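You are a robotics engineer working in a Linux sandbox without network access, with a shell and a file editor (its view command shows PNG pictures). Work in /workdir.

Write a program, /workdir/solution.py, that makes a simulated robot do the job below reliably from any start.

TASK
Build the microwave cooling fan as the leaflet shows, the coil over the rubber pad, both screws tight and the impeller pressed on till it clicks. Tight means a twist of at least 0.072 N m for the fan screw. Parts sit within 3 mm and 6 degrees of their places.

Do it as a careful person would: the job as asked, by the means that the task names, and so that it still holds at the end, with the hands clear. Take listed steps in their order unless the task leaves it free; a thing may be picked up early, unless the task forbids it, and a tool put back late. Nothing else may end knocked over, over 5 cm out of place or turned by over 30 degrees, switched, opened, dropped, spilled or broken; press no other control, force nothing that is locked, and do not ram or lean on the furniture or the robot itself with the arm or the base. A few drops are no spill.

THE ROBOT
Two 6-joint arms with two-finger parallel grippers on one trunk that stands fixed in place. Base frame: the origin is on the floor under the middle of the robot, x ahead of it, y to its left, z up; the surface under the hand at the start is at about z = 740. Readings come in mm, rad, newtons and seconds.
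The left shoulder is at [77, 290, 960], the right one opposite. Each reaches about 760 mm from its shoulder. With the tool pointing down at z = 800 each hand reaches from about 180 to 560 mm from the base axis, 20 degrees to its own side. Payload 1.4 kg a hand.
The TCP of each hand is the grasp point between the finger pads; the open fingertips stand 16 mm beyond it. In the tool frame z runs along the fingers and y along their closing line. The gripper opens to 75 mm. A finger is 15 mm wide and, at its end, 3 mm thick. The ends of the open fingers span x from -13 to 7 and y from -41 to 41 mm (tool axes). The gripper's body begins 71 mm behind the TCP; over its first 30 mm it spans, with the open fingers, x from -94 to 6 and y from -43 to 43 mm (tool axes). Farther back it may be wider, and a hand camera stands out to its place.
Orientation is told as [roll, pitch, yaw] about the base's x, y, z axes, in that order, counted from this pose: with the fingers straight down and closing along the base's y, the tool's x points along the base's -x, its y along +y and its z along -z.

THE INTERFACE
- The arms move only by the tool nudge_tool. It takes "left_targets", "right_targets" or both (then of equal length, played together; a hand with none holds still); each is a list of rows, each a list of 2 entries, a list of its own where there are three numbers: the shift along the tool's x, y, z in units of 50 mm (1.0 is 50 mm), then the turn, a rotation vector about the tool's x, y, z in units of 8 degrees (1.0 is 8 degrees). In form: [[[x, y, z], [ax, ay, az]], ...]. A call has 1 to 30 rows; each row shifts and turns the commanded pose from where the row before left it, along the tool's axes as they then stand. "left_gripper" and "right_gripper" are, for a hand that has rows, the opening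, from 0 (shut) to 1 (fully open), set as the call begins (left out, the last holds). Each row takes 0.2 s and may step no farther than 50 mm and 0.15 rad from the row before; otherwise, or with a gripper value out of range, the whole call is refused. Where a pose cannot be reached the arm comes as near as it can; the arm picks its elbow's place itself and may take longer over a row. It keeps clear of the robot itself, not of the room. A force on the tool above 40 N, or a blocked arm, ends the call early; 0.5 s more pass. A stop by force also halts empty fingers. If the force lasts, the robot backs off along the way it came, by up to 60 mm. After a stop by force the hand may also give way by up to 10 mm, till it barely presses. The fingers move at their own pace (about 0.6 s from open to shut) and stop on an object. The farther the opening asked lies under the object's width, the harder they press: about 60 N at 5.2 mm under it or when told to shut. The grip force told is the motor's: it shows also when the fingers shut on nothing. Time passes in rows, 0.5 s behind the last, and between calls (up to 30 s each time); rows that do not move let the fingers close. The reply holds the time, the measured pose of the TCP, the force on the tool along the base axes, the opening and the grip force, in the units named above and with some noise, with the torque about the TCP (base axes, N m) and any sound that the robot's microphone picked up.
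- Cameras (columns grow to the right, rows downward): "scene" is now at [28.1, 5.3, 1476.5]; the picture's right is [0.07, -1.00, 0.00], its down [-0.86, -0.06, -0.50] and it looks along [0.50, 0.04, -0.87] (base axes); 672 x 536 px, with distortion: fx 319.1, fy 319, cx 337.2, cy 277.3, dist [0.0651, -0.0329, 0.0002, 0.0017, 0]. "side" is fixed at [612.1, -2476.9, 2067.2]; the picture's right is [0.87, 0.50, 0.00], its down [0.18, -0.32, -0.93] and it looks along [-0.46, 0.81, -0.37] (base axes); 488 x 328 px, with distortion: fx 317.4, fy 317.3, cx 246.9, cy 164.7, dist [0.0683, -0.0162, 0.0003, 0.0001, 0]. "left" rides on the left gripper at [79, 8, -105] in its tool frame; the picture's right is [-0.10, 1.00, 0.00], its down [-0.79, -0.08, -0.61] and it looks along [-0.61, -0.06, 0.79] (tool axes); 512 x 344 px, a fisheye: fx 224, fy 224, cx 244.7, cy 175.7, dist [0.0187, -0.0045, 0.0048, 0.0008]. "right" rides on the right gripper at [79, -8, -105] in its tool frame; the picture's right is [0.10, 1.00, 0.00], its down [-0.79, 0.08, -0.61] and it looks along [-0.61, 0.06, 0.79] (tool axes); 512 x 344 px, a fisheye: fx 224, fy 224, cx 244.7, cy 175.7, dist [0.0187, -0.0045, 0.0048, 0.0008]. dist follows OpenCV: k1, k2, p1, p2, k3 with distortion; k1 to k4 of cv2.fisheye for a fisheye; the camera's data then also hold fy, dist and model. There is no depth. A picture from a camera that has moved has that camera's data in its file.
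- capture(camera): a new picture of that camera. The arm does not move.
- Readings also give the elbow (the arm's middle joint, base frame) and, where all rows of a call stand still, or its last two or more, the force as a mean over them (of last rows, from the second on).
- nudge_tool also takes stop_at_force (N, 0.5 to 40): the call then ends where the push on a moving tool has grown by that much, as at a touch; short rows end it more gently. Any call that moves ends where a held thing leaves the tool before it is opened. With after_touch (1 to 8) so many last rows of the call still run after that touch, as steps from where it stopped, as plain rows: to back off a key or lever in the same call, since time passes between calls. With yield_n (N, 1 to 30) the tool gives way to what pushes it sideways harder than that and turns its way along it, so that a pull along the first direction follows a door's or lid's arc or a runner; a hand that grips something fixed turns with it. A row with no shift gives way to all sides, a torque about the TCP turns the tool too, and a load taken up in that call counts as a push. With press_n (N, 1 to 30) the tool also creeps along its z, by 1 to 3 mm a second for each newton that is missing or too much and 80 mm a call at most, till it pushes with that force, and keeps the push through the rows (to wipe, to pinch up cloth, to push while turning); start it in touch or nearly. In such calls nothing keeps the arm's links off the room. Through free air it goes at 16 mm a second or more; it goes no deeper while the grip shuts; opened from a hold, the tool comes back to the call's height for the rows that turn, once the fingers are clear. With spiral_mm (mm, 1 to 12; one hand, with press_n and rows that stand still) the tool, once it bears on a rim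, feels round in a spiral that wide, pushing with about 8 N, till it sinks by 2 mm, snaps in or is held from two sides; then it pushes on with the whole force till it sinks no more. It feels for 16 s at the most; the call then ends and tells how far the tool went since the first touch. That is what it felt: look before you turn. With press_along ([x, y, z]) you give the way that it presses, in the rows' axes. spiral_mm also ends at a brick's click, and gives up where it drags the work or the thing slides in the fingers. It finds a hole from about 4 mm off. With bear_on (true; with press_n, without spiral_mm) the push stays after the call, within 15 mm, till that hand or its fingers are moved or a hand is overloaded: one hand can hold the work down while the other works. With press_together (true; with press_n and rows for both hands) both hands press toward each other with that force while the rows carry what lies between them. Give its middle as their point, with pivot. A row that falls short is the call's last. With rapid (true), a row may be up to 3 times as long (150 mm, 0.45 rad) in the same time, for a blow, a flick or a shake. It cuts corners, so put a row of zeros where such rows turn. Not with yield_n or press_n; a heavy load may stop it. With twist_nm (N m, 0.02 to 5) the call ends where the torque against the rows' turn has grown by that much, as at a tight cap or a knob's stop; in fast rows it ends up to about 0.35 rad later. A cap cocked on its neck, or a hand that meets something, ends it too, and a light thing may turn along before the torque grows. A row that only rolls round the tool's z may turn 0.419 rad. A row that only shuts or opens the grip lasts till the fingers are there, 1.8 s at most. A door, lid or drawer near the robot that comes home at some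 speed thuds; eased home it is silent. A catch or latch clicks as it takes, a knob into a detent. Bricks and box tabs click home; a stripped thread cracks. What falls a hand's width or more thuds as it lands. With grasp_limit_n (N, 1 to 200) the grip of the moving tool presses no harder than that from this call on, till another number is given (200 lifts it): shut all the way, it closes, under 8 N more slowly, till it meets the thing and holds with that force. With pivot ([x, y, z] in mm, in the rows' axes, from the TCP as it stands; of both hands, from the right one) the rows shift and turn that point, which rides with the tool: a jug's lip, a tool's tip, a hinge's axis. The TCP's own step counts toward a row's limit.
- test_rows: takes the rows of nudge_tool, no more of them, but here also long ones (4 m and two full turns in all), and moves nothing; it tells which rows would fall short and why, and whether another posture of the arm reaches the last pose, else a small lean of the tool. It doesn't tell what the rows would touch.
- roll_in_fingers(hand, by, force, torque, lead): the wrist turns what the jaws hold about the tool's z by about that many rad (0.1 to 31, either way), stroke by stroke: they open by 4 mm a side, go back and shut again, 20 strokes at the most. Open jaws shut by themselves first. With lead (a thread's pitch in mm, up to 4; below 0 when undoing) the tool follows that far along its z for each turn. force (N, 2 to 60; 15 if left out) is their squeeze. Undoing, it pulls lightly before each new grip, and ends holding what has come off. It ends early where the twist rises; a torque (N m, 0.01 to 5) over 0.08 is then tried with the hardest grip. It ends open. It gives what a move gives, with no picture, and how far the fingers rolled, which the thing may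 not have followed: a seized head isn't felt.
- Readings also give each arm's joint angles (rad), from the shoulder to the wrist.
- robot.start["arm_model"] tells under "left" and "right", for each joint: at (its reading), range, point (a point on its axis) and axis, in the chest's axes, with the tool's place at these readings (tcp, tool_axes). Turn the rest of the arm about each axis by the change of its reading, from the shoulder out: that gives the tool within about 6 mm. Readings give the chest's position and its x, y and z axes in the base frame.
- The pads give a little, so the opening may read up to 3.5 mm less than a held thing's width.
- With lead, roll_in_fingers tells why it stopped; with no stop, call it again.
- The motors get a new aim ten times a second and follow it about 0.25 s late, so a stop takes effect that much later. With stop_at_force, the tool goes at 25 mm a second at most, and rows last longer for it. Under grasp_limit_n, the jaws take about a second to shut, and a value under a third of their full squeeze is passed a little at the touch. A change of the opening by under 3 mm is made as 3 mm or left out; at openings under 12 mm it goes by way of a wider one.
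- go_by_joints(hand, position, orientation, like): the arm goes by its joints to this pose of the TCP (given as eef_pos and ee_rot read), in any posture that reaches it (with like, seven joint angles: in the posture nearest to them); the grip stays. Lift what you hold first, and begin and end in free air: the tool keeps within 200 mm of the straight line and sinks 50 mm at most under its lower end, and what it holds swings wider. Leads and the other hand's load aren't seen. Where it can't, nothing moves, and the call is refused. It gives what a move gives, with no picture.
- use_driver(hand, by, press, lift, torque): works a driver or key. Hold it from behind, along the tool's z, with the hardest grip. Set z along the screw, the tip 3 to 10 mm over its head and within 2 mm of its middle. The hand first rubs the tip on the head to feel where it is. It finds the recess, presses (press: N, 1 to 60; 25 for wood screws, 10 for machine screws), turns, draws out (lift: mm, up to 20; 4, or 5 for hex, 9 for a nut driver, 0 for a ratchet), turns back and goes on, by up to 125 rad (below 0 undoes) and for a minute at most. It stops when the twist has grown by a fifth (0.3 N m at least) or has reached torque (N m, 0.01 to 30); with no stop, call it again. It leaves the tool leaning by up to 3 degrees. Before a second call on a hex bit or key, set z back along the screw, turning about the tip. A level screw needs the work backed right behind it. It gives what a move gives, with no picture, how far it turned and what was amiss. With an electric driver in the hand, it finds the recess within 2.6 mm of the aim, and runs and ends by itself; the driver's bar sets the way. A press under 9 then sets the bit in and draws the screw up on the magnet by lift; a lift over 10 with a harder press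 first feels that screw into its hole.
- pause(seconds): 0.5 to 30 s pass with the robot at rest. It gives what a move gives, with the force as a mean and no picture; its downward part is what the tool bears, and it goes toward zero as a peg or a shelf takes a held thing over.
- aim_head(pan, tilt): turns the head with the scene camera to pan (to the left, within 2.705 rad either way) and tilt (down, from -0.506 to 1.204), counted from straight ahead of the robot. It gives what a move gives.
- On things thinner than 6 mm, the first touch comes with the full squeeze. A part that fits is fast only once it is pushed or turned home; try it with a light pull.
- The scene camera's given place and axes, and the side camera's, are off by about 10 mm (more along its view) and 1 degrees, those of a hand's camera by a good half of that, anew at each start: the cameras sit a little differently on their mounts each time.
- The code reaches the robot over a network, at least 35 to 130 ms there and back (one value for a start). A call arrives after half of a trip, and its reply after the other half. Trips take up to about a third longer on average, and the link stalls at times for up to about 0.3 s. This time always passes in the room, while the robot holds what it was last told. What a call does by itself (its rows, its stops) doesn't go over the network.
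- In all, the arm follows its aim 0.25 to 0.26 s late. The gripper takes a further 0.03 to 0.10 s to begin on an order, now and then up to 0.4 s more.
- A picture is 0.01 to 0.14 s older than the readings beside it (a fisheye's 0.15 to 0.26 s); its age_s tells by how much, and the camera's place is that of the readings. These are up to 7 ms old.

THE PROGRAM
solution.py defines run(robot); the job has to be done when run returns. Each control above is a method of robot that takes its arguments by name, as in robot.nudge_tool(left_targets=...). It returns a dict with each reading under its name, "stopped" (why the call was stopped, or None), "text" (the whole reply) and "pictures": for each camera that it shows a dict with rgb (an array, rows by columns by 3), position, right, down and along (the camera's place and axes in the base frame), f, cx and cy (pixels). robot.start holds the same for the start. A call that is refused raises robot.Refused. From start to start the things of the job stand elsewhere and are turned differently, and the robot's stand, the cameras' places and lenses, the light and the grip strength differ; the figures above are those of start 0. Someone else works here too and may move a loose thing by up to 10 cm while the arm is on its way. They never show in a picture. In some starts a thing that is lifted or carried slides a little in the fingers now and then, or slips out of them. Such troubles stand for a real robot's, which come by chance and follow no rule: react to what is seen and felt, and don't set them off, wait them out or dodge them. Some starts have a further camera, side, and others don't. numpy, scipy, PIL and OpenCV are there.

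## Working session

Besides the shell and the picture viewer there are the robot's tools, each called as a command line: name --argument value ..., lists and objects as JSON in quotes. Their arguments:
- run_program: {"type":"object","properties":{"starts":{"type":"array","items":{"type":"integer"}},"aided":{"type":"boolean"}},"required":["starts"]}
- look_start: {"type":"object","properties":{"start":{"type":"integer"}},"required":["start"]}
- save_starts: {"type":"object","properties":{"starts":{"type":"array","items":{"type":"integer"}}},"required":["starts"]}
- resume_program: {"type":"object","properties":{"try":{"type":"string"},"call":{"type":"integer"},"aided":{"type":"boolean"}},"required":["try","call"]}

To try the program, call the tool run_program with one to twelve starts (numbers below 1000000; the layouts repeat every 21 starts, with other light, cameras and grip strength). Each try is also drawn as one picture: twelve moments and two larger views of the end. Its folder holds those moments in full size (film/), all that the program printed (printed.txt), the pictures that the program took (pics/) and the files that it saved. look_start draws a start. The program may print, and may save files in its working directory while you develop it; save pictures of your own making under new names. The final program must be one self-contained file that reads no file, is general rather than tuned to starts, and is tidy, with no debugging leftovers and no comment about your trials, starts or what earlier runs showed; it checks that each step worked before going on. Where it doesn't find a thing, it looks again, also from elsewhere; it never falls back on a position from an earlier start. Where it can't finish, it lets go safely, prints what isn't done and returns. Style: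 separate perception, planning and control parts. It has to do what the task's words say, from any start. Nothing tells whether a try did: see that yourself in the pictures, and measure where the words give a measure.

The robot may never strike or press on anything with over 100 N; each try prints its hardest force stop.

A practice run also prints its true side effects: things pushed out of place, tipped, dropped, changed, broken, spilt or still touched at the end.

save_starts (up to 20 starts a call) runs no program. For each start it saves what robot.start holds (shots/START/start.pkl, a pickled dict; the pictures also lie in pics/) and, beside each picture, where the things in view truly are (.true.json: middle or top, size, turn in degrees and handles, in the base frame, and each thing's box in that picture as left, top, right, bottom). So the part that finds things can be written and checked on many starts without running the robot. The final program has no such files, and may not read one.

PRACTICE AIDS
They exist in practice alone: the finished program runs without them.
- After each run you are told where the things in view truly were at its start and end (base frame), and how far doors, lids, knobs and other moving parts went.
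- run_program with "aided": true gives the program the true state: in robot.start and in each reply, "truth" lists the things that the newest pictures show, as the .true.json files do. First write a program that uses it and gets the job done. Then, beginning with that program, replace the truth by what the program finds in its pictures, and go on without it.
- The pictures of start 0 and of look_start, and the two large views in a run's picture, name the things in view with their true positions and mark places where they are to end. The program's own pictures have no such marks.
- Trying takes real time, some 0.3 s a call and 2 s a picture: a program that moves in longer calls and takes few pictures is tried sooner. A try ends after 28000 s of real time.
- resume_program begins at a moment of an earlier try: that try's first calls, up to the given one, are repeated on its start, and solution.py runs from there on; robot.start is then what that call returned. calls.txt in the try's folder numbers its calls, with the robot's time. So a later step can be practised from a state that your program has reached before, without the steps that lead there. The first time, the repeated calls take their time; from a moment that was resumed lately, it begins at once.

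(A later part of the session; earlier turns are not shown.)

```bash
cd /workdir && cat src/30_picture.py src/35_map.py
```

```text
# ======================================================================
# Perception: pictures and edge fits
# ======================================================================

class Picture:
    """One picture of a hand's fisheye camera, with the arm's state when it was taken."""

    RIM = 246
    BORDER = 3
    TONE_STEPS = (0.02, 0.005, 0.005)

    def __init__(self, data, arm):
        self.arm, self.joints, self.opening = arm, arm.joints, arm.opening
        self._values = self._tool = None
        self.rgb = data["rgb"]
        self.size = np.array(self.rgb.shape[1::-1])
        self.focal = np.array([data["f"], data["fy"]])
        self.centre = np.array([data["cx"], data["cy"]])
        self.distortion = np.r_[np.asarray(data["dist"])[::-1], 1.0]

    @property
    def tool(self):
        if self._values is not self.arm.calibration.values:
            self._values, self._tool = self.arm.calibration.values, self.arm.calibration.tool(self.joints)
        return self._tool

    @property
    def camera(self):
        return self.tool @ self.arm.calibration.mount

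    @property
    @lru_cache(maxsize=10)
    def smooth(self):
        return cv2.GaussianBlur(self.rgb.astype(np.float32), (0, 0), 0.6)

    @property
    def coarse_rays(self):
        """The pixels of every fourth row and column, and their rays."""
        pixels = np.stack(np.meshgrid(*(np.arange(1.5, n, 4) for n in self.size)), -1)
        return pixels, self.rays(pixels)

    @cached_property
    def clear(self):
        """1 for the pixels that look past the hand, else 0."""
        (pixels, rays), mount = self.coarse_rays, self.arm.calibration.mount
        hidden = Hand.shape(round(self.opening)).hides(mount[:3, 3], apply(mount, 200 * rays.reshape(-1, 3)), 1.5)
        clear = self.inside(pixels) & ~hidden.reshape(pixels.shape[:2])
        return cv2.resize(clear.astype(np.uint8), self.size, interpolation=cv2.INTER_NEAREST)

    @property
    def logarithms(self):
        """The logarithms of each pixel's brightness, red to green and blue to green."""
        return np.log(self.smooth + 6) @ np.float32([[1 / 3, 1, 0], [1 / 3, -1, -1], [1 / 3, 0, 1]])

    @property
    def on_bench(self):
        """Which of the coarse pixels look at the table's plane within the arms' reach."""
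        camera = self.camera
        ways = self.coarse_rays[1] @ camera[:3, :3].T
        spots = camera[:3, 3] + ways * (TABLE_Z - camera[2, 3]) / np.minimum(ways[..., 2:], -1e-3)
        return (np.abs(spots[..., :2] - (480, 0)) < (260, 450)).all(-1) & (self.clear[2::4, 2::4] > 0)

    @cached_property
    def tones(self):
        """Brightness, redness and blueness against the bare table nearby, as three planes of bytes."""
        logarithms, on_bench, tint = self.logarithms, self.on_bench, self.arm.calibration.table_tint
        coarse = logarithms[2::4, 2::4]
        for _ in range(3):
            bare = (on_bench * np.exp(-(norm(coarse[..., 1:] - tint) / 0.035) ** 4)).astype(np.float32) + 1e-6
            tint = ((coarse[..., 1:] * bare[..., None]).sum((0, 1)) + 200 * tint) / (bare.sum() + 200)
        light = cv2.GaussianBlur(bare * coarse[..., 0], (0, 0), 5) + 0.01 * np.average(coarse[..., 0], weights=bare)
        light = cv2.resize(light / (cv2.GaussianBlur(bare, (0, 0), 5) + 0.01), self.size)
        return [np.clip(128.5 + (logarithms[..., channel] - table) / step, 0, 255).astype(np.uint8)
                for channel, (table, step) in enumerate(zip((light, *tint), self.TONE_STEPS))]

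    def share(self, colour):
        """How well each pixel has this colour, from 0 to 255."""
        shares = []
        for plane, (low, high), step in zip(self.tones, astuple(colour), self.TONE_STEPS):
            levels = np.arange(256) - 128
            table = np.clip(np.minimum(levels - low / step, high / step - levels) / 10 + 0.5, 0, 1)
            shares.append(cv2.LUT(plane, (255 * table).astype(np.uint8)))
        return np.minimum.reduce(shares)

    @lru_cache(maxsize=6)
    def paleness(self):
        """From -1 for the tint of the table round about to 1 for that of steel that mirrors the ceiling."""
        tint = np.clip(self.tones[2] - self.tones[1].astype(np.float32) + 128, 0, 255)
        table = np.clip(cv2.medianBlur(tint.astype(np.uint8), 41), 110, 146)
        return np.clip((tint - table - 20) / 16, -1, 1) * self.clear

    def beside(self, things):
        """1 for the pixels that show neither the hand nor these things, else 0."""
        mask, back = self.clear.copy(), inverse(self.camera)
        for thing in things:
            for corners in thing.part.shape.hulls:
                points = apply(back @ thing.frame, corners)
                if points[:, 2].min() > 0:
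                    outline = cv2.convexHull(np.rint(self.project(points)).astype(np.int32))
                    cv2.polylines(cv2.fillConvexPoly(mask, outline, 0), [outline], True, 0, 3)
        return mask

    @lru_cache(maxsize=6)
    def gradient(self, blur):
        soft = cv2.GaussianBlur(self.smooth, (0, 0), blur)
        return np.stack(np.gradient(soft, axis=(1, 0)), -1)

    def project(self, points):
        """Pixels of points given in the camera's frame."""
        off_axis = np.maximum(np.hypot(points[..., 0], points[..., 1]), 1e-9)
        angle = np.arctan2(off_axis, points[..., 2])
        scale = angle * np.polyval(self.distortion, angle ** 2) / off_axis
        return points[..., :2] * scale[..., None] * self.focal + self.centre

    def rays(self, pixels):
        """Unit directions, in the camera's frame, in which pixels look."""
        flat = (np.asarray(pixels, float) - self.centre) / self.focal
        angle = bent = np.maximum(norm(flat), 1e-9)
        for _ in range(6):
            angle = bent / np.polyval(self.distortion, angle ** 2)
        return np.concatenate([flat * (np.sin(angle) / bent)[..., None], np.cos(angle)[..., None]], -1)

    def inside(self, pixels):
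        return ((pixels > self.BORDER).all(-1) & (pixels < self.size - 1 - self.BORDER).all(-1)
                & (norm(pixels - self.centre) < self.RIM))

    def find_edges(self, pixels, normals, reach):
        """How far along each normal the nearest strong edge lies, and its contrast."""
        steps = np.arange(-reach - 1, reach + 1.01, 0.5)
        lines = (pixels[:, None] + steps[:, None] * normals[:, None]).astype(np.float32)
        profiles = cv2.remap(self.smooth, lines, None, cv2.INTER_CUBIC, borderMode=cv2.BORDER_REPLICATE)
        slopes, steps = norm(profiles[:, 2:] - profiles[:, :-2]), steps[2:-2]
        before, here, after = slopes[:, :-2], slopes[:, 1:-1], slopes[:, 2:]
        merit = np.sqrt(here) * np.exp(-(steps / reach) ** 2) * (here >= before) * (here > after)
        best = np.arange(len(pixels)), merit.argmax(1)
        bend = np.minimum(before[best] - 2 * here[best] + after[best], -1e-6)
        contrast = here[best] * (merit[best] > 0)
        return steps[best[1]] + np.clip(0.25 * (before[best] - after[best]) / bend, -0.5, 0.5), contrast


@dataclass
class Sight:
    """A shape in a picture. The camera and the screens, which may hide it, share one frame."""

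    picture: Picture
    shape: Shape
    camera: np.ndarray
    screens: list = field(default_factory=list)

    def edges(self, frame):
        """The visible edge points of the shape at this pose, with their pixels and normals."""
        to_camera = inverse(self.camera) @ frame
        eye = inverse(to_camera)[:3, 3]
        points, tangents = self.shape.edges(eye)
        pixels = self.picture.project(apply(to_camera, points))
        shown = self.picture.inside(pixels) & ~self.shape.hides(eye, points)
        for shape, place in self.screens:
            back = inverse(place)
            shown[shown] = ~shape.hides(apply(back, self.camera[:3, 3]), apply(back @ frame, points[shown]), 0.6)
        along = self.picture.project(apply(to_camera, points + 0.1 * tangents)) - pixels
        return points[shown], pixels[shown], unit(along[shown])[:, ::-1] * (1, -1)

    def linearised(self, frame, reach):
        """How the edges move with a twist of the pose, how far off they are, and their weights."""
        points, pixels, normals = self.edges(frame)
        if not len(points):
            return np.empty((0, 6)), np.empty(0), np.empty(0)
        to_camera = inverse(self.camera) @ frame
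        nearby = self.picture.project(apply(to_camera, points + 0.01 * np.eye(3)[:, None]))
        slopes = ((nearby - pixels) * normals).sum(-1).T / 0.01
        offsets, contrast = self.picture.find_edges(pixels, normals, reach)
        return np.c_[slopes, np.cross(points, slopes)], offsets, contrast ** 2 / (contrast ** 2 + 30)


@dataclass
class Fit:
    frame: np.ndarray
    covariance: np.ndarray
    quality: float
    count: int


def fit_pose(sights, frame, doubt, reaches=(4, 3, 2, 2, 1.5, 1.5), expected=None):
    """Moves a shape onto its edges. The doubt is the covariance of its twist away from the expected pose."""
    expected = frame if expected is None else expected
    prior = np.linalg.inv(doubt)
    for reach in reaches:
        slopes, offsets, strength = map(np.concatenate, zip(*(s.linearised(frame, reach) for s in sights)))
        drift, step = to_twist(inverse(expected) @ frame), np.zeros(6)
        for tolerance in np.maximum(0.35, reach * np.array([0.5, 0.3, 0.22, 0.17])):
            weights = strength / (1 + ((offsets - slopes @ step) / tolerance) ** 2) ** 2 / (3 * tolerance ** 2)
            information = slopes.T @ (slopes * weights[:, None]) + prior
            step = np.linalg.solve(information, slopes.T @ (weights * offsets) - prior @ drift)
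        frame = frame @ from_twist(step)
    agreement = strength * np.exp(-((offsets - slopes @ step) / 0.8) ** 2)
    return Fit(frame, np.linalg.inv(information), agreement.sum() / max(len(agreement), 8), len(agreement))


def scan(sight, frame, steps, blur=1.2):
    """How well the shape's edges lie on the picture's for each shift (in the camera's parent axes)."""
    points, _, normals = sight.edges(frame)
    if len(points) < 8:
        return np.zeros(len(steps))
    chosen = slice(None, None, 1 + len(points) // 160)
    back = inverse(sight.camera)
    spots = apply(back @ frame, points[chosen]) + (steps @ back[:3, :3].T)[:, None]
    pixels = np.clip(np.rint(sight.picture.project(spots)).astype(int), 0, sight.picture.size - 1)
    across = np.einsum("spcd,pd->spc", sight.picture.gradient(blur)[pixels[..., 1], pixels[..., 0]], normals[chosen])
    contrast = norm(across) * blur
    return (contrast / (contrast + 6)).mean(1)


def locate(sights, frame, steps, doubt, turns=(np.eye(4),), reaches=(3, 2, 2, 1.5, 1.5)):
    """Fits a shape, beginning at whichever of the shifts and turns suits the pictures best."""
    starts = [frame @ turned for turned in turns]
    blur = 1.2 if len(steps) < 2 or norm(steps[1] - steps[0]) < 1.6 else 1.8
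    scores = np.array([sum(scan(sight, start, steps, blur) for sight in sights) for start in starts])
    which, step = np.unravel_index(scores.argmax(), scores.shape)
    return fit_pose(sights, moved(starts[which], steps[step]), doubt, reaches)


def gleam(sight, frame, steps):
    """How much paleness (square mm) a steel shape explains, for each shift: it is pale where it mirrors what is above."""
    points, normals = sight.shape.facets
    eye, back = apply(inverse(frame), sight.camera[:3, 3]), inverse(sight.camera)
    ways = unit(eye - points)
    facing = (ways * normals).sum(1)
    upward = (2 * facing[:, None] * normals - ways) @ frame[2, :3]
    weights = np.maximum(facing, 0) * np.clip(0.5 + 2 * upward, 0, 1) * ~sight.shape.hides(eye, points)
    shown = weights >= 0.01 * weights.max()
    pixels = sight.picture.project(apply(back @ frame, points[shown]) + (steps @ back[:3, :3].T)[:, None])
    return cv2.remap(sight.picture.paleness(), pixels.astype(np.float32), None, cv2.INTER_LINEAR) @ weights[shown]


def locate_steel(sights, frames, steps, penalties=0.0):
    """Of these poses and shifts the one that gleams most, and its mean gleam."""
    scores = np.array([np.mean([gleam(sight, frame, steps) for sight in sights], 0) for frame in frames]) - penalties
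    which, step = np.unravel_index(scores.argmax(), scores.shape)
    return moved(frames[which], steps[step]), scores.max()


def locate_screw(sights, screw, reach, angles=HEADINGS):
    """The pose of a lying screw, sought this far away and turned by these angles, and its gleam.

    What gleams on beyond its ends is something longer.
    """
    frame = locate_steel(sights, screw.frame @ screw.swung(angles), lattice(1.0, reach, reach, 0))[0]
    frame, shine = locate_steel(sights, frame @ screw.swung(np.arange(-4, 5) * 0.045), lattice(0.25, 1, 1, 0))
    beyond = np.mean([gleam(sight, frame, np.outer((-17, 17), frame[:3, 2] * (1, 1, 0))) for sight in sights], 0)
    return frame, shine - 3 * max(beyond.max(), 0)

# ======================================================================
# Perception: the bench from above
# ======================================================================

class Chart:
    """A grid of cells over the bench; rows run along x and columns along y."""

    CELL = 2.0

    def __init__(self, low, high):
        self.corner = np.array(low, float)
        self.size = tuple(4 * np.ceil((np.array(high) - low) / self.CELL / 4).astype(int))

    def cells(self, points):
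        index = np.clip(((points[..., :2] - self.corner) / self.CELL).astype(int), 0, np.array(self.size) - 1)
        return index[..., 0], index[..., 1]

    def centres(self, stride=1):
        axes = [(np.arange(n // stride) + 0.5) * stride * self.CELL for n in self.size]
        return np.stack(np.meshgrid(*axes, indexing="ij"), -1) + self.corner

    def lay(self, picture, layers, height):
        """A picture's layers laid onto a level plane above the table, and how sharply it sees each cell."""
        coarse = self.centres(4)
        points = np.dstack([coarse, np.full(coarse.shape[:2], TABLE_Z + height)])
        camera = picture.camera
        pixels = cv2.resize(picture.project(apply(inverse(camera), points)).astype(np.float32), self.size[::-1])
        sharpness = (camera[2, 3] - TABLE_Z - height) * 300 ** 2 / norm(points - camera[:3, 3]) ** 3
        return (cv2.remap(layers, pixels, None, cv2.INTER_LINEAR),
                cv2.resize(np.clip(sharpness, 0, 2).astype(np.float32), self.size[::-1]))

    def fuse(self, pictures, masks, colour, height):
        """How well each cell has a colour, the sharper pictures counting more; and how well it is seen."""
        total, weight = np.zeros(self.size, np.float32), np.zeros(self.size, np.float32)
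        for picture, mask in zip(pictures, masks):
            laid, sharpness = self.lay(picture, cv2.merge([picture.share(colour) * mask, 255 * mask]), height)
            sharpness *= sharpness / 255
            total += laid[..., 0] * sharpness
            weight += laid[..., 1] * sharpness
        return total / (weight + 1e-4), weight

    @classmethod
    def around(cls, point, reach):
        return cls(point[:2] - reach, point[:2] + reach)

    @classmethod
    def disc(cls, radius):
        offsets = np.arange(-(radius // cls.CELL), radius // cls.CELL + 1) * cls.CELL
        return (np.hypot(offsets, offsets[:, None]) <= radius).astype(np.uint8)

    @classmethod
    def footprint(cls, points, reach):
        """The cells under these points, in a square of cells whose middle is the origin."""
        half = int(reach / cls.CELL) + 1
        out = np.zeros((2 * half + 1, 2 * half + 1), np.float32)
        out[tuple(np.rint(points[:, :2] / cls.CELL).astype(int).T + half)] = 1
        return out


BENCH = Chart((120, -600), (840, 600))


def search(part, rest, pictures, masks, chart, count, yaws=None):
    """The likeliest poses of a part, with their scores: its colours should show within a rim of bare table."""
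    layers = [chart.fuse(pictures, masks, patch.colour, patch.height) for patch in part.patches]
    bare, seen = chart.fuse(pictures, masks, BARE, part.patches[0].height)
    free = np.where(seen > 1e-3, bare, 0.6).astype(np.float32)
    if yaws is None:
        period = part.period if lean(rest) < 1 else 2 * np.pi
        yaws = np.arange(0, period, np.clip(6 / part.shape.ball[1], 0.12, 0.4)) if period else [0.0]
    skin, reach = part.shape.skin, norm(apply(rest, part.shape.skin)[:, :2]).max() + 10
    scores = np.ones((len(yaws), *chart.size), np.float32)
    for score, yaw in zip(scores, yaws):
        points = apply(turn(2, yaw) @ rest, skin)
        for patch, (layer, _) in zip(part.patches, layers):
            inside = chart.footprint(points[(skin[:, 1] > patch.ys[0]) & (skin[:, 1] < patch.ys[1])], reach)
            score *= mean_under(layer, inside) ** (1 / len(layers))
        whole = chart.footprint(points, reach)
        score *= mean_under(free, cv2.dilate(whole, chart.disc(9)) - cv2.dilate(whole, chart.disc(3))) ** min(2, 35 / reach)
    best, centres, found = scores.max(0), chart.centres(), []
    for _ in range(count):
        cell = np.unravel_index(best.argmax(), best.shape)
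        found.append((best[cell], planar(*centres[cell], yaws[scores[:, cell[0], cell[1]].argmax()]) @ rest))
        best[norm(centres - centres[cell]) < max(13, 0.7 * part.shape.ball[1])] = -1
    return found


def mean_under(layer, cells):
    return np.maximum(cv2.filter2D(layer, -1, cells / cells.sum(), borderType=cv2.BORDER_CONSTANT), 0)


def map_clutter(pictures, things):
    """The heights of whatever else stands on the bench, and the cells that are bare table."""
    masks = [picture.beside(things) for picture in pictures]
    bare, seen = BENCH.fuse(pictures, masks, BARE, 1)
    bare = opened(bare > 0.5, 4)
    outline = max(cv2.findContours(opened(bare, 16), cv2.RETR_EXTERNAL, cv2.CHAIN_APPROX_SIMPLE)[0], key=cv2.contourArea)
    top = cv2.erode(cv2.fillConvexPoly(np.zeros_like(bare), cv2.convexHull(outline), 1), BENCH.disc(6))
    heights, standing = np.zeros(BENCH.size, np.float32), (top > bare) & (seen > 1e-4)
    for level, ceiling in ((3, 11), (11, 20), (20, 32)):
        open_air, seen = BENCH.fuse(pictures, masks, BARE, level)
        heights[standing & (open_air < 0.3) & (seen > 1e-4)] = TABLE_Z + ceiling
    heights = cv2.morphologyEx(heights, cv2.MORPH_OPEN, np.ones((2, 2), np.uint8))
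    wooden = cv2.dilate(opened(BENCH.fuse(pictures, masks, WOOD, 10)[0] > 0.4, 4), BENCH.disc(6)) > 0
    heights[wooden] = np.minimum(heights[wooden], TABLE_Z + 19)
    heights[find_leaflet(pictures, bare, top, things)] = TABLE_Z + 300
    return heights, bare * top > 0


def find_leaflet(pictures, bare, top, things):
    """The cells that the leaflet stands on or hides: the wide pale stretch nearest to the first thing."""
    covered = 1 - bare
    for thing in things:
        covered[norm(BENCH.centres() - thing.middle[:2]) < thing.radius] = 0
    pale = cv2.blur(BENCH.fuse(pictures, [picture.clear for picture in pictures], GREY, 1)[0], (25, 25)) > 0.4
    core = (depth_inside(covered) > 58) & (top > 0) & pale
    if core.any():
        labels = cv2.connectedComponents(core.astype(np.uint8))[1]
        core = labels == labels[core][norm(BENCH.centres()[core] - things[0].middle[:2]).argmin()]
    return (depth_inside(~core) < 100) & (opened(covered, 10) > 0)


def opened(cells, radius):
    return cv2.morphologyEx(cells.astype(np.uint8), cv2.MORPH_OPEN, Chart.disc(radius))


def depth_inside(cells):
    """How far (mm) each cell lies inside a region."""
    return Chart.CELL * cv2.distanceTransform(cells.astype(np.uint8), cv2.DIST_L2, 5)
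```

```bash
cd /workdir && cat src/40_calib.py src/45_bench.py
```

```text
# ======================================================================
# Perception: calibration
# ======================================================================

class Calibration:
    """Where the hand and its camera truly are for given readings."""

    OFFSET, FLEX, HAND, ROOT = slice(0, 6), slice(6, 12), slice(12, 18), slice(18, 24)
    USUAL = np.r_[np.zeros(6), 0, 0.0006, 0.001, 0.010, 0.015, 0, np.zeros(12)]
    SPREAD = np.r_[0.03, 0.02, 0.02, 0.04, 0.03, 0.06, 1e-6, 4e-4, 4e-4, 0.004, 0.004, 1e-6,
                   0.8, 0.6, 0.6, 0.004, 0.007, 0.004, 1.0, 1.0, 3.0, 0.004, 0.007, 1e-6]
    JOINT_NOISE = 0.0013

    def __init__(self, kinematics, mount):
        self.kinematics, self.mount = kinematics, mount
        self.values = self.USUAL.copy()
        self.table_tint = None

    def _trunk(self, values):
        return shift(*self.kinematics.root) @ from_twist(values[self.ROOT]) @ shift(*-self.kinematics.root)

    def tool(self, q, values=None, torques=None):
        v = self.values if values is None else values
        torques = self.kinematics.gravity_torques(q) if torques is None else torques
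        flange = self.kinematics.forward(q + v[self.OFFSET] + v[self.FLEX] * torques)
        return self._trunk(v) @ flange @ from_twist(v[self.HAND])

    def joints(self, tools):
        """The readings that bring the hand to these poses, and their margins from the limits."""
        v = self.values
        q, _ = self.kinematics.solve(inverse(self._trunk(v)) @ tools @ inverse(from_twist(v[self.HAND])))
        read = q - v[self.OFFSET] - v[self.FLEX] * self.kinematics.gravity_torques(q)
        return read, self.kinematics.margin(read)

    def find_mount(self, pictures):
        """Places the camera on the hand by the outlines of the fingers."""
        sights = [Sight(p, Hand.shape(round(p.opening, 1)), self.mount) for p in pictures]
        steps = lattice(1.5, 16, 13, 20)
        best = steps[sum(scan(s, np.eye(4), steps) for s in sights).argmax()]
        fit = fit_pose(sights, shift(*best), spread(6, 0.006), expected=np.eye(4))
        if fit.quality < 0.5:
            raise Failed("the hand's camera does not show the fingers clearly")
        self.mount = inverse(fit.frame) @ self.mount

    def find_tint(self, pictures):
        """Takes the commonest tint on the bench for the table's, as this camera shows it."""
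        tints = np.vstack([p.logarithms[2::4, 2::4, 1:][p.on_bench] for p in pictures])
        counts, *edges = np.histogram2d(*tints.T, bins=np.arange(-0.7, 0.7, 0.01))
        peak = np.unravel_index(cv2.GaussianBlur(counts, (0, 0), 1.2).argmax(), counts.shape)
        self.table_tint = edges[0][list(peak)] + 0.005


@dataclass
class Sighting:
    """A thing's pose in a camera's frame, and the covariance of that pose."""

    picture: Picture
    thing: Thing
    seen: np.ndarray
    covariance: np.ndarray


def calibrate(sightings):
    """Fits the arms' errors, and the places of the sighted things on the table, to the sightings."""
    things = list(dict.fromkeys(s.thing for s in sightings))
    calibrations = list(dict.fromkeys(s.picture.arm.calibration for s in sightings))
    frames, count = np.array([thing.frame for thing in things]), 3 * len(things)

    def misfit_of(calibration):
        group = [s for s in sightings if s.picture.arm.calibration is calibration]
        index = [things.index(s.thing) for s in group]
        joints = np.array([s.picture.joints for s in group])
        torques = calibration.kinematics.gravity_torques(joints)
        seen = calibration.mount @ np.array([s.seen for s in group])
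        jacobians = calibration.kinematics.jacobian(joints, frames[index, :3, 3]) * Calibration.JOINT_NOISE
        local = np.array([np.kron(np.eye(2), frame[:3, :3].T) for frame in frames[index]]) @ jacobians
        noise = np.array([s.covariance for s in group]) + local @ local.swapaxes(1, 2) + spread(0.3, 0.003)
        whiten = np.linalg.inv(np.linalg.cholesky(noise))

        def misfit(scaled, places):
            tools = calibration.tool(joints, Calibration.USUAL + scaled * Calibration.SPREAD, torques)
            error = inverse(places[index]) @ tools @ seen
            return (whiten @ np.c_[error[:, :3, 3], rotation_vector(error[:, :3, :3])][..., None]).ravel()
        return misfit

    def places_of(x):
        steps = x[:count].reshape(-1, 3)
        places = turn(2, steps[:, 2] / 100) @ frames
        places[:, :3, 3] = frames[:, :3, 3] + steps * (1, 1, 0)
        return places

    def residuals(x):
        places = places_of(x)
        errors = np.concatenate([f(scaled, places) for f, scaled in zip(misfits, np.split(x[count:], len(misfits)))])
        return np.r_[errors / (1 + (errors / 2.5) ** 2) ** 0.3, x[:count] / 100, x[count:]]

    misfits = [misfit_of(calibration) for calibration in calibrations]
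    start = np.r_[np.zeros(count), np.concatenate([(c.values - c.USUAL) / c.SPREAD for c in calibrations])]
    solution = least_squares(residuals, start, method="lm", max_nfev=10 * len(start), ftol=1e-3).x
    for calibration, scaled in zip(calibrations, np.split(solution[count:], len(calibrations))):
        calibration.values = Calibration.USUAL + scaled * Calibration.SPREAD
    for thing, place in zip(things, places_of(solution)):
        thing.frame = place

# ======================================================================
# Perception: what stands where
# ======================================================================

class Bench:
    """What is known of the bench: the base with what is built on it, the loose parts and all else."""

    SEARCH_ORDER = (STATOR, IMPELLER, BLUE_BRIDGE, ROTOR, FLAT_BRIDGE, COLLAR, SPACER, GROMMET, SCREW)
    LANDMARKS = (BLUE_BRIDGE, FLAT_BRIDGE, COLLAR, SPACER, GROMMET)
    LEAST_SCORE = 0.1

    def __init__(self):
        self.base = None
        self.built = []
        self.loose = []
        self.vacated = []
        self.clutter = np.zeros(BENCH.size, np.float32)
        self.bare = np.zeros(BENCH.size, bool)

    @property
    def assembly(self):
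        return [self.base] + [Thing(thing.part, self.base.frame @ thing.frame) for thing in self.built]

    @property
    def things(self):
        return self.assembly + self.loose

    @property
    def top(self):
        """How high the assembly stands over the table."""
        return max(apply(thing.frame, thing.part.shape.points)[:, 2].max() for thing in self.assembly) - TABLE_Z

    def relief(self, without=None, lenient=False):
        """What the hands must clear. Lenient: whatever unknown lies close round the thing left out is taken as low."""
        clutter = self.clutter.copy()
        if lenient:
            clutter[(norm(BENCH.centres() - without.middle[:2]) < without.radius + 25) & (clutter < TABLE_Z + 100)] = 0
        return Relief([thing for thing in self.things if thing is not without], clutter, without)

    def entry(self, slot):
        """Where a part's origin meets its guide as that truly stands, in the base's frame."""
        point = apply(slot.frame, (slot.entry - slot.seat) * UP)
        for thing, its_slot in zip(self.built, LEAFLET):
            if thing.part is slot.guide:
                return apply(thing.frame @ inverse(its_slot.frame), point)
        return point

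    def missing(self, part):
        """How many parts of this kind are neither built in nor known on the bench."""
        return sum(slot.part is part for slot in LEAFLET) - sum(thing.part is part for thing in self.things)

    def sight(self, picture, thing, held=None):
        """A thing in a picture, with the hand and whatever else may hide it."""
        camera = picture.camera
        screens = [(Hand.shape(round(picture.opening)), picture.tool)]
        way = thing.middle - camera[:3, 3]
        for other in self.things + [held] * (held is not None):
            offset = other.middle - camera[:3, 3]
            aside = norm(offset - way * np.clip(offset @ way / (way @ way), 0, 1))
            if aside < thing.radius + other.radius and (other.part is not thing.part or norm(offset - way) > 8):
                screens.append((other.part.shape, other.frame))
        return Sight(picture, thing.part.shape, camera, screens)

    def best_sights(self, pictures, thing, count):
        """The sights that show most of a thing, and from nearest."""
        distances = [norm(picture.camera[:3, 3] - thing.middle) for picture in pictures]
        sights = [(self.sight(picture, thing), d) for picture, d in zip(pictures, distances) if d < 560]
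        shown = np.array([len(sight.edges(thing.frame)[0]) for sight, _ in sights])
        merits = shown / np.array([d for _, d in sights]) ** 2
        return [sights[i][0] for i in np.argsort(-merits)[:count] if shown[i] > max(0.5 * shown.max(), 12)]

    def find_base(self, pictures):
        """Finds the base in pictures of arms that are not calibrated yet, and calibrates them by it."""
        half_turn = np.arange(0, np.pi, 0.1)
        rough = search(BASE, BASE.rest, pictures, [p.clear for p in pictures], BENCH, 1, half_turn[::3])[0][1]
        self.base, near, fits = Thing(BASE, rough), Chart.around(rough[:3, 3], 145), []
        for sight in self.best_sights(pictures, self.base, 9):
            frame = search(BASE, BASE.rest, [sight.picture], [sight.picture.clear], near, 1, half_turn)[0][1]
            way = unit(frame[:3, 3] - sight.camera[:3, 3])
            steps = np.vstack([lattice(2.5, 8, 8, 0) + depth * way for depth in (-20, 0, 20)])
            fit = max((locate([sight], frame @ turn(2, flip), steps, spread(10, 0.06), turn(2, [-0.05, 0, 0.05]),
                              (6, 5, 4, 3, 2, 2, 1.5, 1.5)) for flip in (0, np.pi)), key=lambda fit: fit.quality)
            if fit.quality > 0.6:
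                fits.append((sight, fit))
        if not fits:
            raise Failed("the fan's base is not to be seen")
        best = max(fits, key=lambda pair: pair[1].quality * np.sqrt(pair[1].count))[1].frame
        self.base.frame = planar(*best[:2, 3], heading(best))
        calibrate([Sighting(sight.picture, self.base, inverse(sight.camera) @ fit.frame, fit.covariance)
                   for sight, fit in fits if abs(wrap(heading(fit.frame) - heading(best))) < 0.5])

    def refine(self, pictures, reach):
        """Calibrates the arms by the base and by the small flat parts, each sought this far from its place."""
        sightings = []
        for sight in self.best_sights(pictures, self.base, 20):
            fit = locate([sight], self.base.frame, lattice(2, reach, reach, 0), spread(8, 0.04), reaches=(5, 4, 3, 2, 1.5, 1.5))
            if fit.quality > 0.58:
                sightings.append(Sighting(sight.picture, self.base, inverse(sight.camera) @ fit.frame, 1.5 * fit.covariance))
        for thing in [thing for thing in self.loose if thing.part in self.LANDMARKS]:
            for sight in self.best_sights(pictures, thing, 7):
                fit = locate([sight], thing.frame, lattice(1.5, 5, 5, 0), spread((4, 4, 0.1), (1e-3, 1e-3, 0.05)))
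                way = inverse(fit.frame) @ sight.camera[:, 3]
                covariance = spread(0.003 * norm(way), 1.0)
                covariance[:3, :3] += 0.01 * np.outer(way[:3], way[:3])
                if fit.quality > 0.5:
                    sightings.append(Sighting(sight.picture, thing, inverse(sight.camera) @ fit.frame, covariance))
        if sightings:
            calibrate(sightings)

    def find(self, part, pictures, chart=BENCH, rests=None, ignored=()):
        """Adds those of the missing parts of a kind that the pictures show."""
        masks = [picture.beside([*self.things, *ignored]) for picture in pictures]
        rated = []
        for rest in rests or [part.rest]:
            for score, frame in search(part, rest, pictures, masks, chart, self.missing(part) + 5):
                thing = Thing(part, frame)
                sights = self.best_sights(pictures, thing, 4) if score > self.LEAST_SCORE else []
                if sights:
                    quality = self.settle(thing, sights)
                    rated.append((0.5 * score + quality, thing))
                    DBG.append((part.name,score,quality,thing)) #DBG
        for merit, thing in sorted(rated, key=lambda pair: -pair[0]):
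            if merit > 0.58 and self.missing(part) and all(norm(thing.middle - other.middle) > 9 for other in self.things):
                self.loose.append(thing)

    @staticmethod
    def settle(thing, sights):
        """Fits a thing that lies on the table to its sights. Returns how well they show it, each by itself."""
        if thing.part is SCREW:
            thing.frame, shine = locate_screw(sights, thing, 6)
            if shine < 5:
                return 0.0
        else:
            tilt, swing = 0.12 if thing.part is STATOR else 1e-3, 4 / thing.radius * (thing.part.period > 0)
            turns = thing.swung(np.unique(np.array([-0.7, 0, 0.7]) * swing))
            doubt = spread((3, 3, 0.5 + 30 * tilt), (tilt, tilt, swing + 1e-3), thing.upright)
            steps = lattice(2, 8, 8, 4) + 2 * UP if thing.part is STATOR else lattice(1.5, 5, 5, 0)
            thing.frame = locate(sights, thing.frame, steps, doubt, turns, (4, 3, 3, 2, 2, 1.5)).frame
        return np.mean([fit_pose([sight], thing.frame, spread(1.5, 1e-3), (3, 2, 1.5)).quality for sight in sights])

    def survey(self, pictures):
        """Finds the missing parts, and maps what else stands about."""
        for part in self.SEARCH_ORDER:
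            if self.missing(part):
                self.find(part, pictures)
        self.clutter, self.bare = map_clutter(pictures, self.things)

    def remove(self, thing):
        """Notes that a loose thing is no longer where it was."""
        self.loose.remove(thing)
        self.vacated.append(Thing(thing.part, thing.frame))
        self.bare |= norm(BENCH.centres() - thing.middle[:2]) < thing.radius + 6

    def resight(self, thing, picture, reach):
        """A loose thing's pose by a close picture, sought this far from where it was; or None if it is not there."""
        sight, large = self.sight(picture, thing), thing.radius > 20
        if thing.part is SCREW:
            frame, shine = locate_screw([sight], thing, reach, HEADINGS if reach > 5 else np.arange(-2, 3) * 0.15)
            seen('resight screw', sight, Fit(frame,0,shine/60,0), thing.frame) #DBG
            return frame if shine > 9 else None
        tilt = 0.05 if thing.part is STATOR else 0.012 if large else 1e-3
        swing = 0.1 * (thing.part.period > 0)
        doubt = spread((4, 4, 3 if large else 0.5), (tilt, tilt, swing + 1e-3), thing.upright)
        turns = thing.swung(np.unique(swing * lattice(0.5, reach / 8 + 0.5)))
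        fit = locate([sight], thing.frame, lattice(1 + (reach > 12), reach, reach, 0), doubt, turns)
        seen('resight '+thing.part.name, sight, fit, thing.frame, 'colour %.2f'%colour_shown(sight, Thing(thing.part, fit.frame))) #DBG
        alike = thing.part is FLAT_BRIDGE or colour_shown(sight, Thing(thing.part, fit.frame)) > 0.2
        return fit.frame if fit.quality > 0.45 and alike else None

    def follow(self, thing, picture, reaches=(4,)):
        """Betters a loose thing's pose, seeking it ever farther. Returns whether it is there."""
        for reach in reaches:
            frame = self.resight(thing, picture, reach)
            if frame is not None:
                thing.frame = frame
                return True
        return False

    def sight_base(self, picture, held=None):
        """The base's pose as this picture shows it, with the arm's error at that posture; or None."""
        sight = self.sight(picture, self.base, held)
        fit = locate([sight], self.base.frame, lattice(1.5, 6, 6, 0), spread(4, 0.02), reaches=(5, 4, 3, 2, 2, 1.5, 1.5))
        seen('base', sight, fit, self.base.frame) #DBG
        if fit.quality < 0.55 or fit.count < 40:
            return None
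        self.base.frame = planar(*fit.frame[:2, 3], heading(fit.frame))
        return fit.frame

    def sight_built(self, picture, base, thing, held=None):
        """Follows a built part within its play. Returns the fit and how much of the part's colour shows."""
        frame = base @ thing.frame
        sight = self.sight(picture, Thing(thing.part, frame), held)
        play = spread(0.1, (0.012, 0.012, 1e-3)) if thing.part is ROTOR else spread((0.3, 0.3, 0.3), (1e-3, 1e-3, 0.02))
        leans = [from_twist(np.r_[0, 0, 0, step, 0]) for step in lattice(0.015, 0.031, 0.031)] if thing.part is ROTOR else [np.eye(4)]
        fit = locate([sight], frame, np.zeros((1, 3)), play, leans)
        colour = colour_shown(sight, Thing(thing.part, fit.frame))
        seen('built '+thing.part.name, sight, fit, frame, 'colour %.2f'%colour) #DBG
        if fit.quality > 0.5:
            thing.frame = inverse(base) @ fit.frame
        return fit, colour

    def sight_screw(self, picture, base, screw):
        """Follows a screw down its hole."""
        frame = base @ screw.frame
        sight = self.sight(picture, Thing(SCREW, frame))
        heights = np.arange(BRIDGE_TOP - 14.5, BRIDGE_TOP - 4, 0.5) - screw.frame[2, 3]
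        fit = locate([sight], frame, heights[:, None] * base[:3, 2], spread((0.3, 0.3, 1.0), 1e-3))
        seen('screw', sight, fit, frame, (inverse(base)@fit.frame)[:3,3]) #DBG
        if fit.quality > 0.4:
            screw.frame = moved(screw.frame, ((inverse(base) @ fit.frame) - screw.frame)[2, 3] * UP)
        return fit.quality


def colour_shown(sight, thing):
    """How much of a thing's visible skin has one of its colours."""
    picture, shape = sight.picture, thing.part.shape
    points = shape.skin[::1 + len(shape.skin) // 1500]
    points = points[~shape.hides(apply(inverse(thing.frame), sight.camera[:3, 3]), points, -1.1)]
    pixels = picture.project(apply(inverse(sight.camera) @ thing.frame, points))
    columns, rows = np.rint(pixels[picture.inside(pixels)]).astype(int).T
    shares = np.maximum.reduce([picture.share(patch.colour) for patch in thing.part.patches])[rows, columns]
    clear = picture.clear[rows, columns]
    return (shares * clear / 255).sum() / (clear.sum() + 5)


@dataclass(eq=False)
class Load:
    """A part in a hand, with its pose in the tool's frame."""

    part: Part
    grip: Grip
    in_hand: np.ndarray

    def __post_init__(self):
        """The pads centre the part and square it up."""
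        axes, closing = self.in_hand[:3, :3], np.array([0.0, 1.0, 0.0])
        across = unit(closing - axes[1, 2] * axes[:, 2]) if self.grip.axis is None else axes[:, self.grip.axis]
        point = apply(self.in_hand, self.grip.point)
        squaring = rotation(np.cross(across * np.sign(across[1]), closing))
        self.in_hand = pose(squaring, point * (1, 0, 1)) @ shift(*-point) @ self.in_hand

    @property
    def least_opening(self):
        """An opening under which the pads cannot be holding the part."""
        return max(1.8, 0.7 * self.grip.width - 4)

    def at(self, tool):
        return Thing(self.part, tool @ self.in_hand)

    @property
    def points(self):
        skin = self.part.shape.skin
        return apply(self.in_hand, skin[::1 + len(skin) // 400])

    def resight(self, picture):
        """Follows the part where it has slid or swung between the pads."""
        sight = Sight(picture, self.part.shape, picture.arm.calibration.mount, [(Hand.shape(round(picture.opening, 1)), np.eye(4))])
        down = unit(-picture.tool[2, :3] * (1, 0, 1))
        axes = self.in_hand[:3, :3].T @ np.c_[np.cross((0, 1, 0), down), (0, 1, 0), down]
        swing = 0.008 if self.part.grips[0].axis is None and self.part.shape.ball[1] < 11 and lean(self.part.rest) < 1 else 0.04
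        doubt = spread((0.4, 0.2, 1.2), (0.008, swing, 0.008), pose(axes, self.grip.point))
        swings = pose(axes, self.grip.point) @ turn(1, np.arange(-2, 3) * 1.7 * swing) @ inverse(pose(axes, self.grip.point))
        fit = fit_pose([sight], self.in_hand, doubt, (3, 2, 2, 1.5, 1.5))
        slid = locate([sight], self.in_hand, np.arange(-2, 9)[:, None] * down, doubt, swings)
        best = slid if slid.quality > fit.quality + (0.2 if self.part is SCREW else 0.05) else fit
        seen('held '+self.part.name, sight, best, self.in_hand, 'slid' if best is slid else '', best.frame[:3,3]) #DBG
        self.in_hand = best.frame

    def settle_screw(self, picture):
        """Finds how a screw has swung and skewed as the pads took its head. The bare table must lie behind it."""
        tool, head = picture.tool, shift(*self.grip.point)
        across = unit(np.cross((0, 1, 0), self.in_hand[:3, 2]))
        axes = head @ pose(self.in_hand[:3, :3].T @ np.c_[across, np.cross(self.in_hand[:3, 2], across), self.in_hand[:3, 2]])
        leans, slides = lattice(0.05, 0.31, 0.41), lattice(0.4, 1.3, 0.5, 2.1)
        frames = [tool @ self.in_hand @ axes @ from_twist(np.r_[0, 0, 0, lean, 0]) @ inverse(axes) for lean in leans]
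        penalties = (norm(leans / (0.15, 0.1)) ** 2)[:, None] + norm(slides / (0.8, 0.4, 1.2)) ** 2
        sight = Sight(picture, SCREW.shape, picture.camera)
        frame, shine = locate_steel([sight], frames, slides @ (tool @ self.in_hand @ axes)[:3, :3].T, 0.3 * penalties)
        seen('settled screw', sight, Fit(frame,0,shine/60,0), tool @ self.in_hand, 'lean', rotation_vector((inverse(tool@self.in_hand@axes)@frame@axes)[:3,:3])) #DBG
        self.in_hand = inverse(tool) @ frame
```

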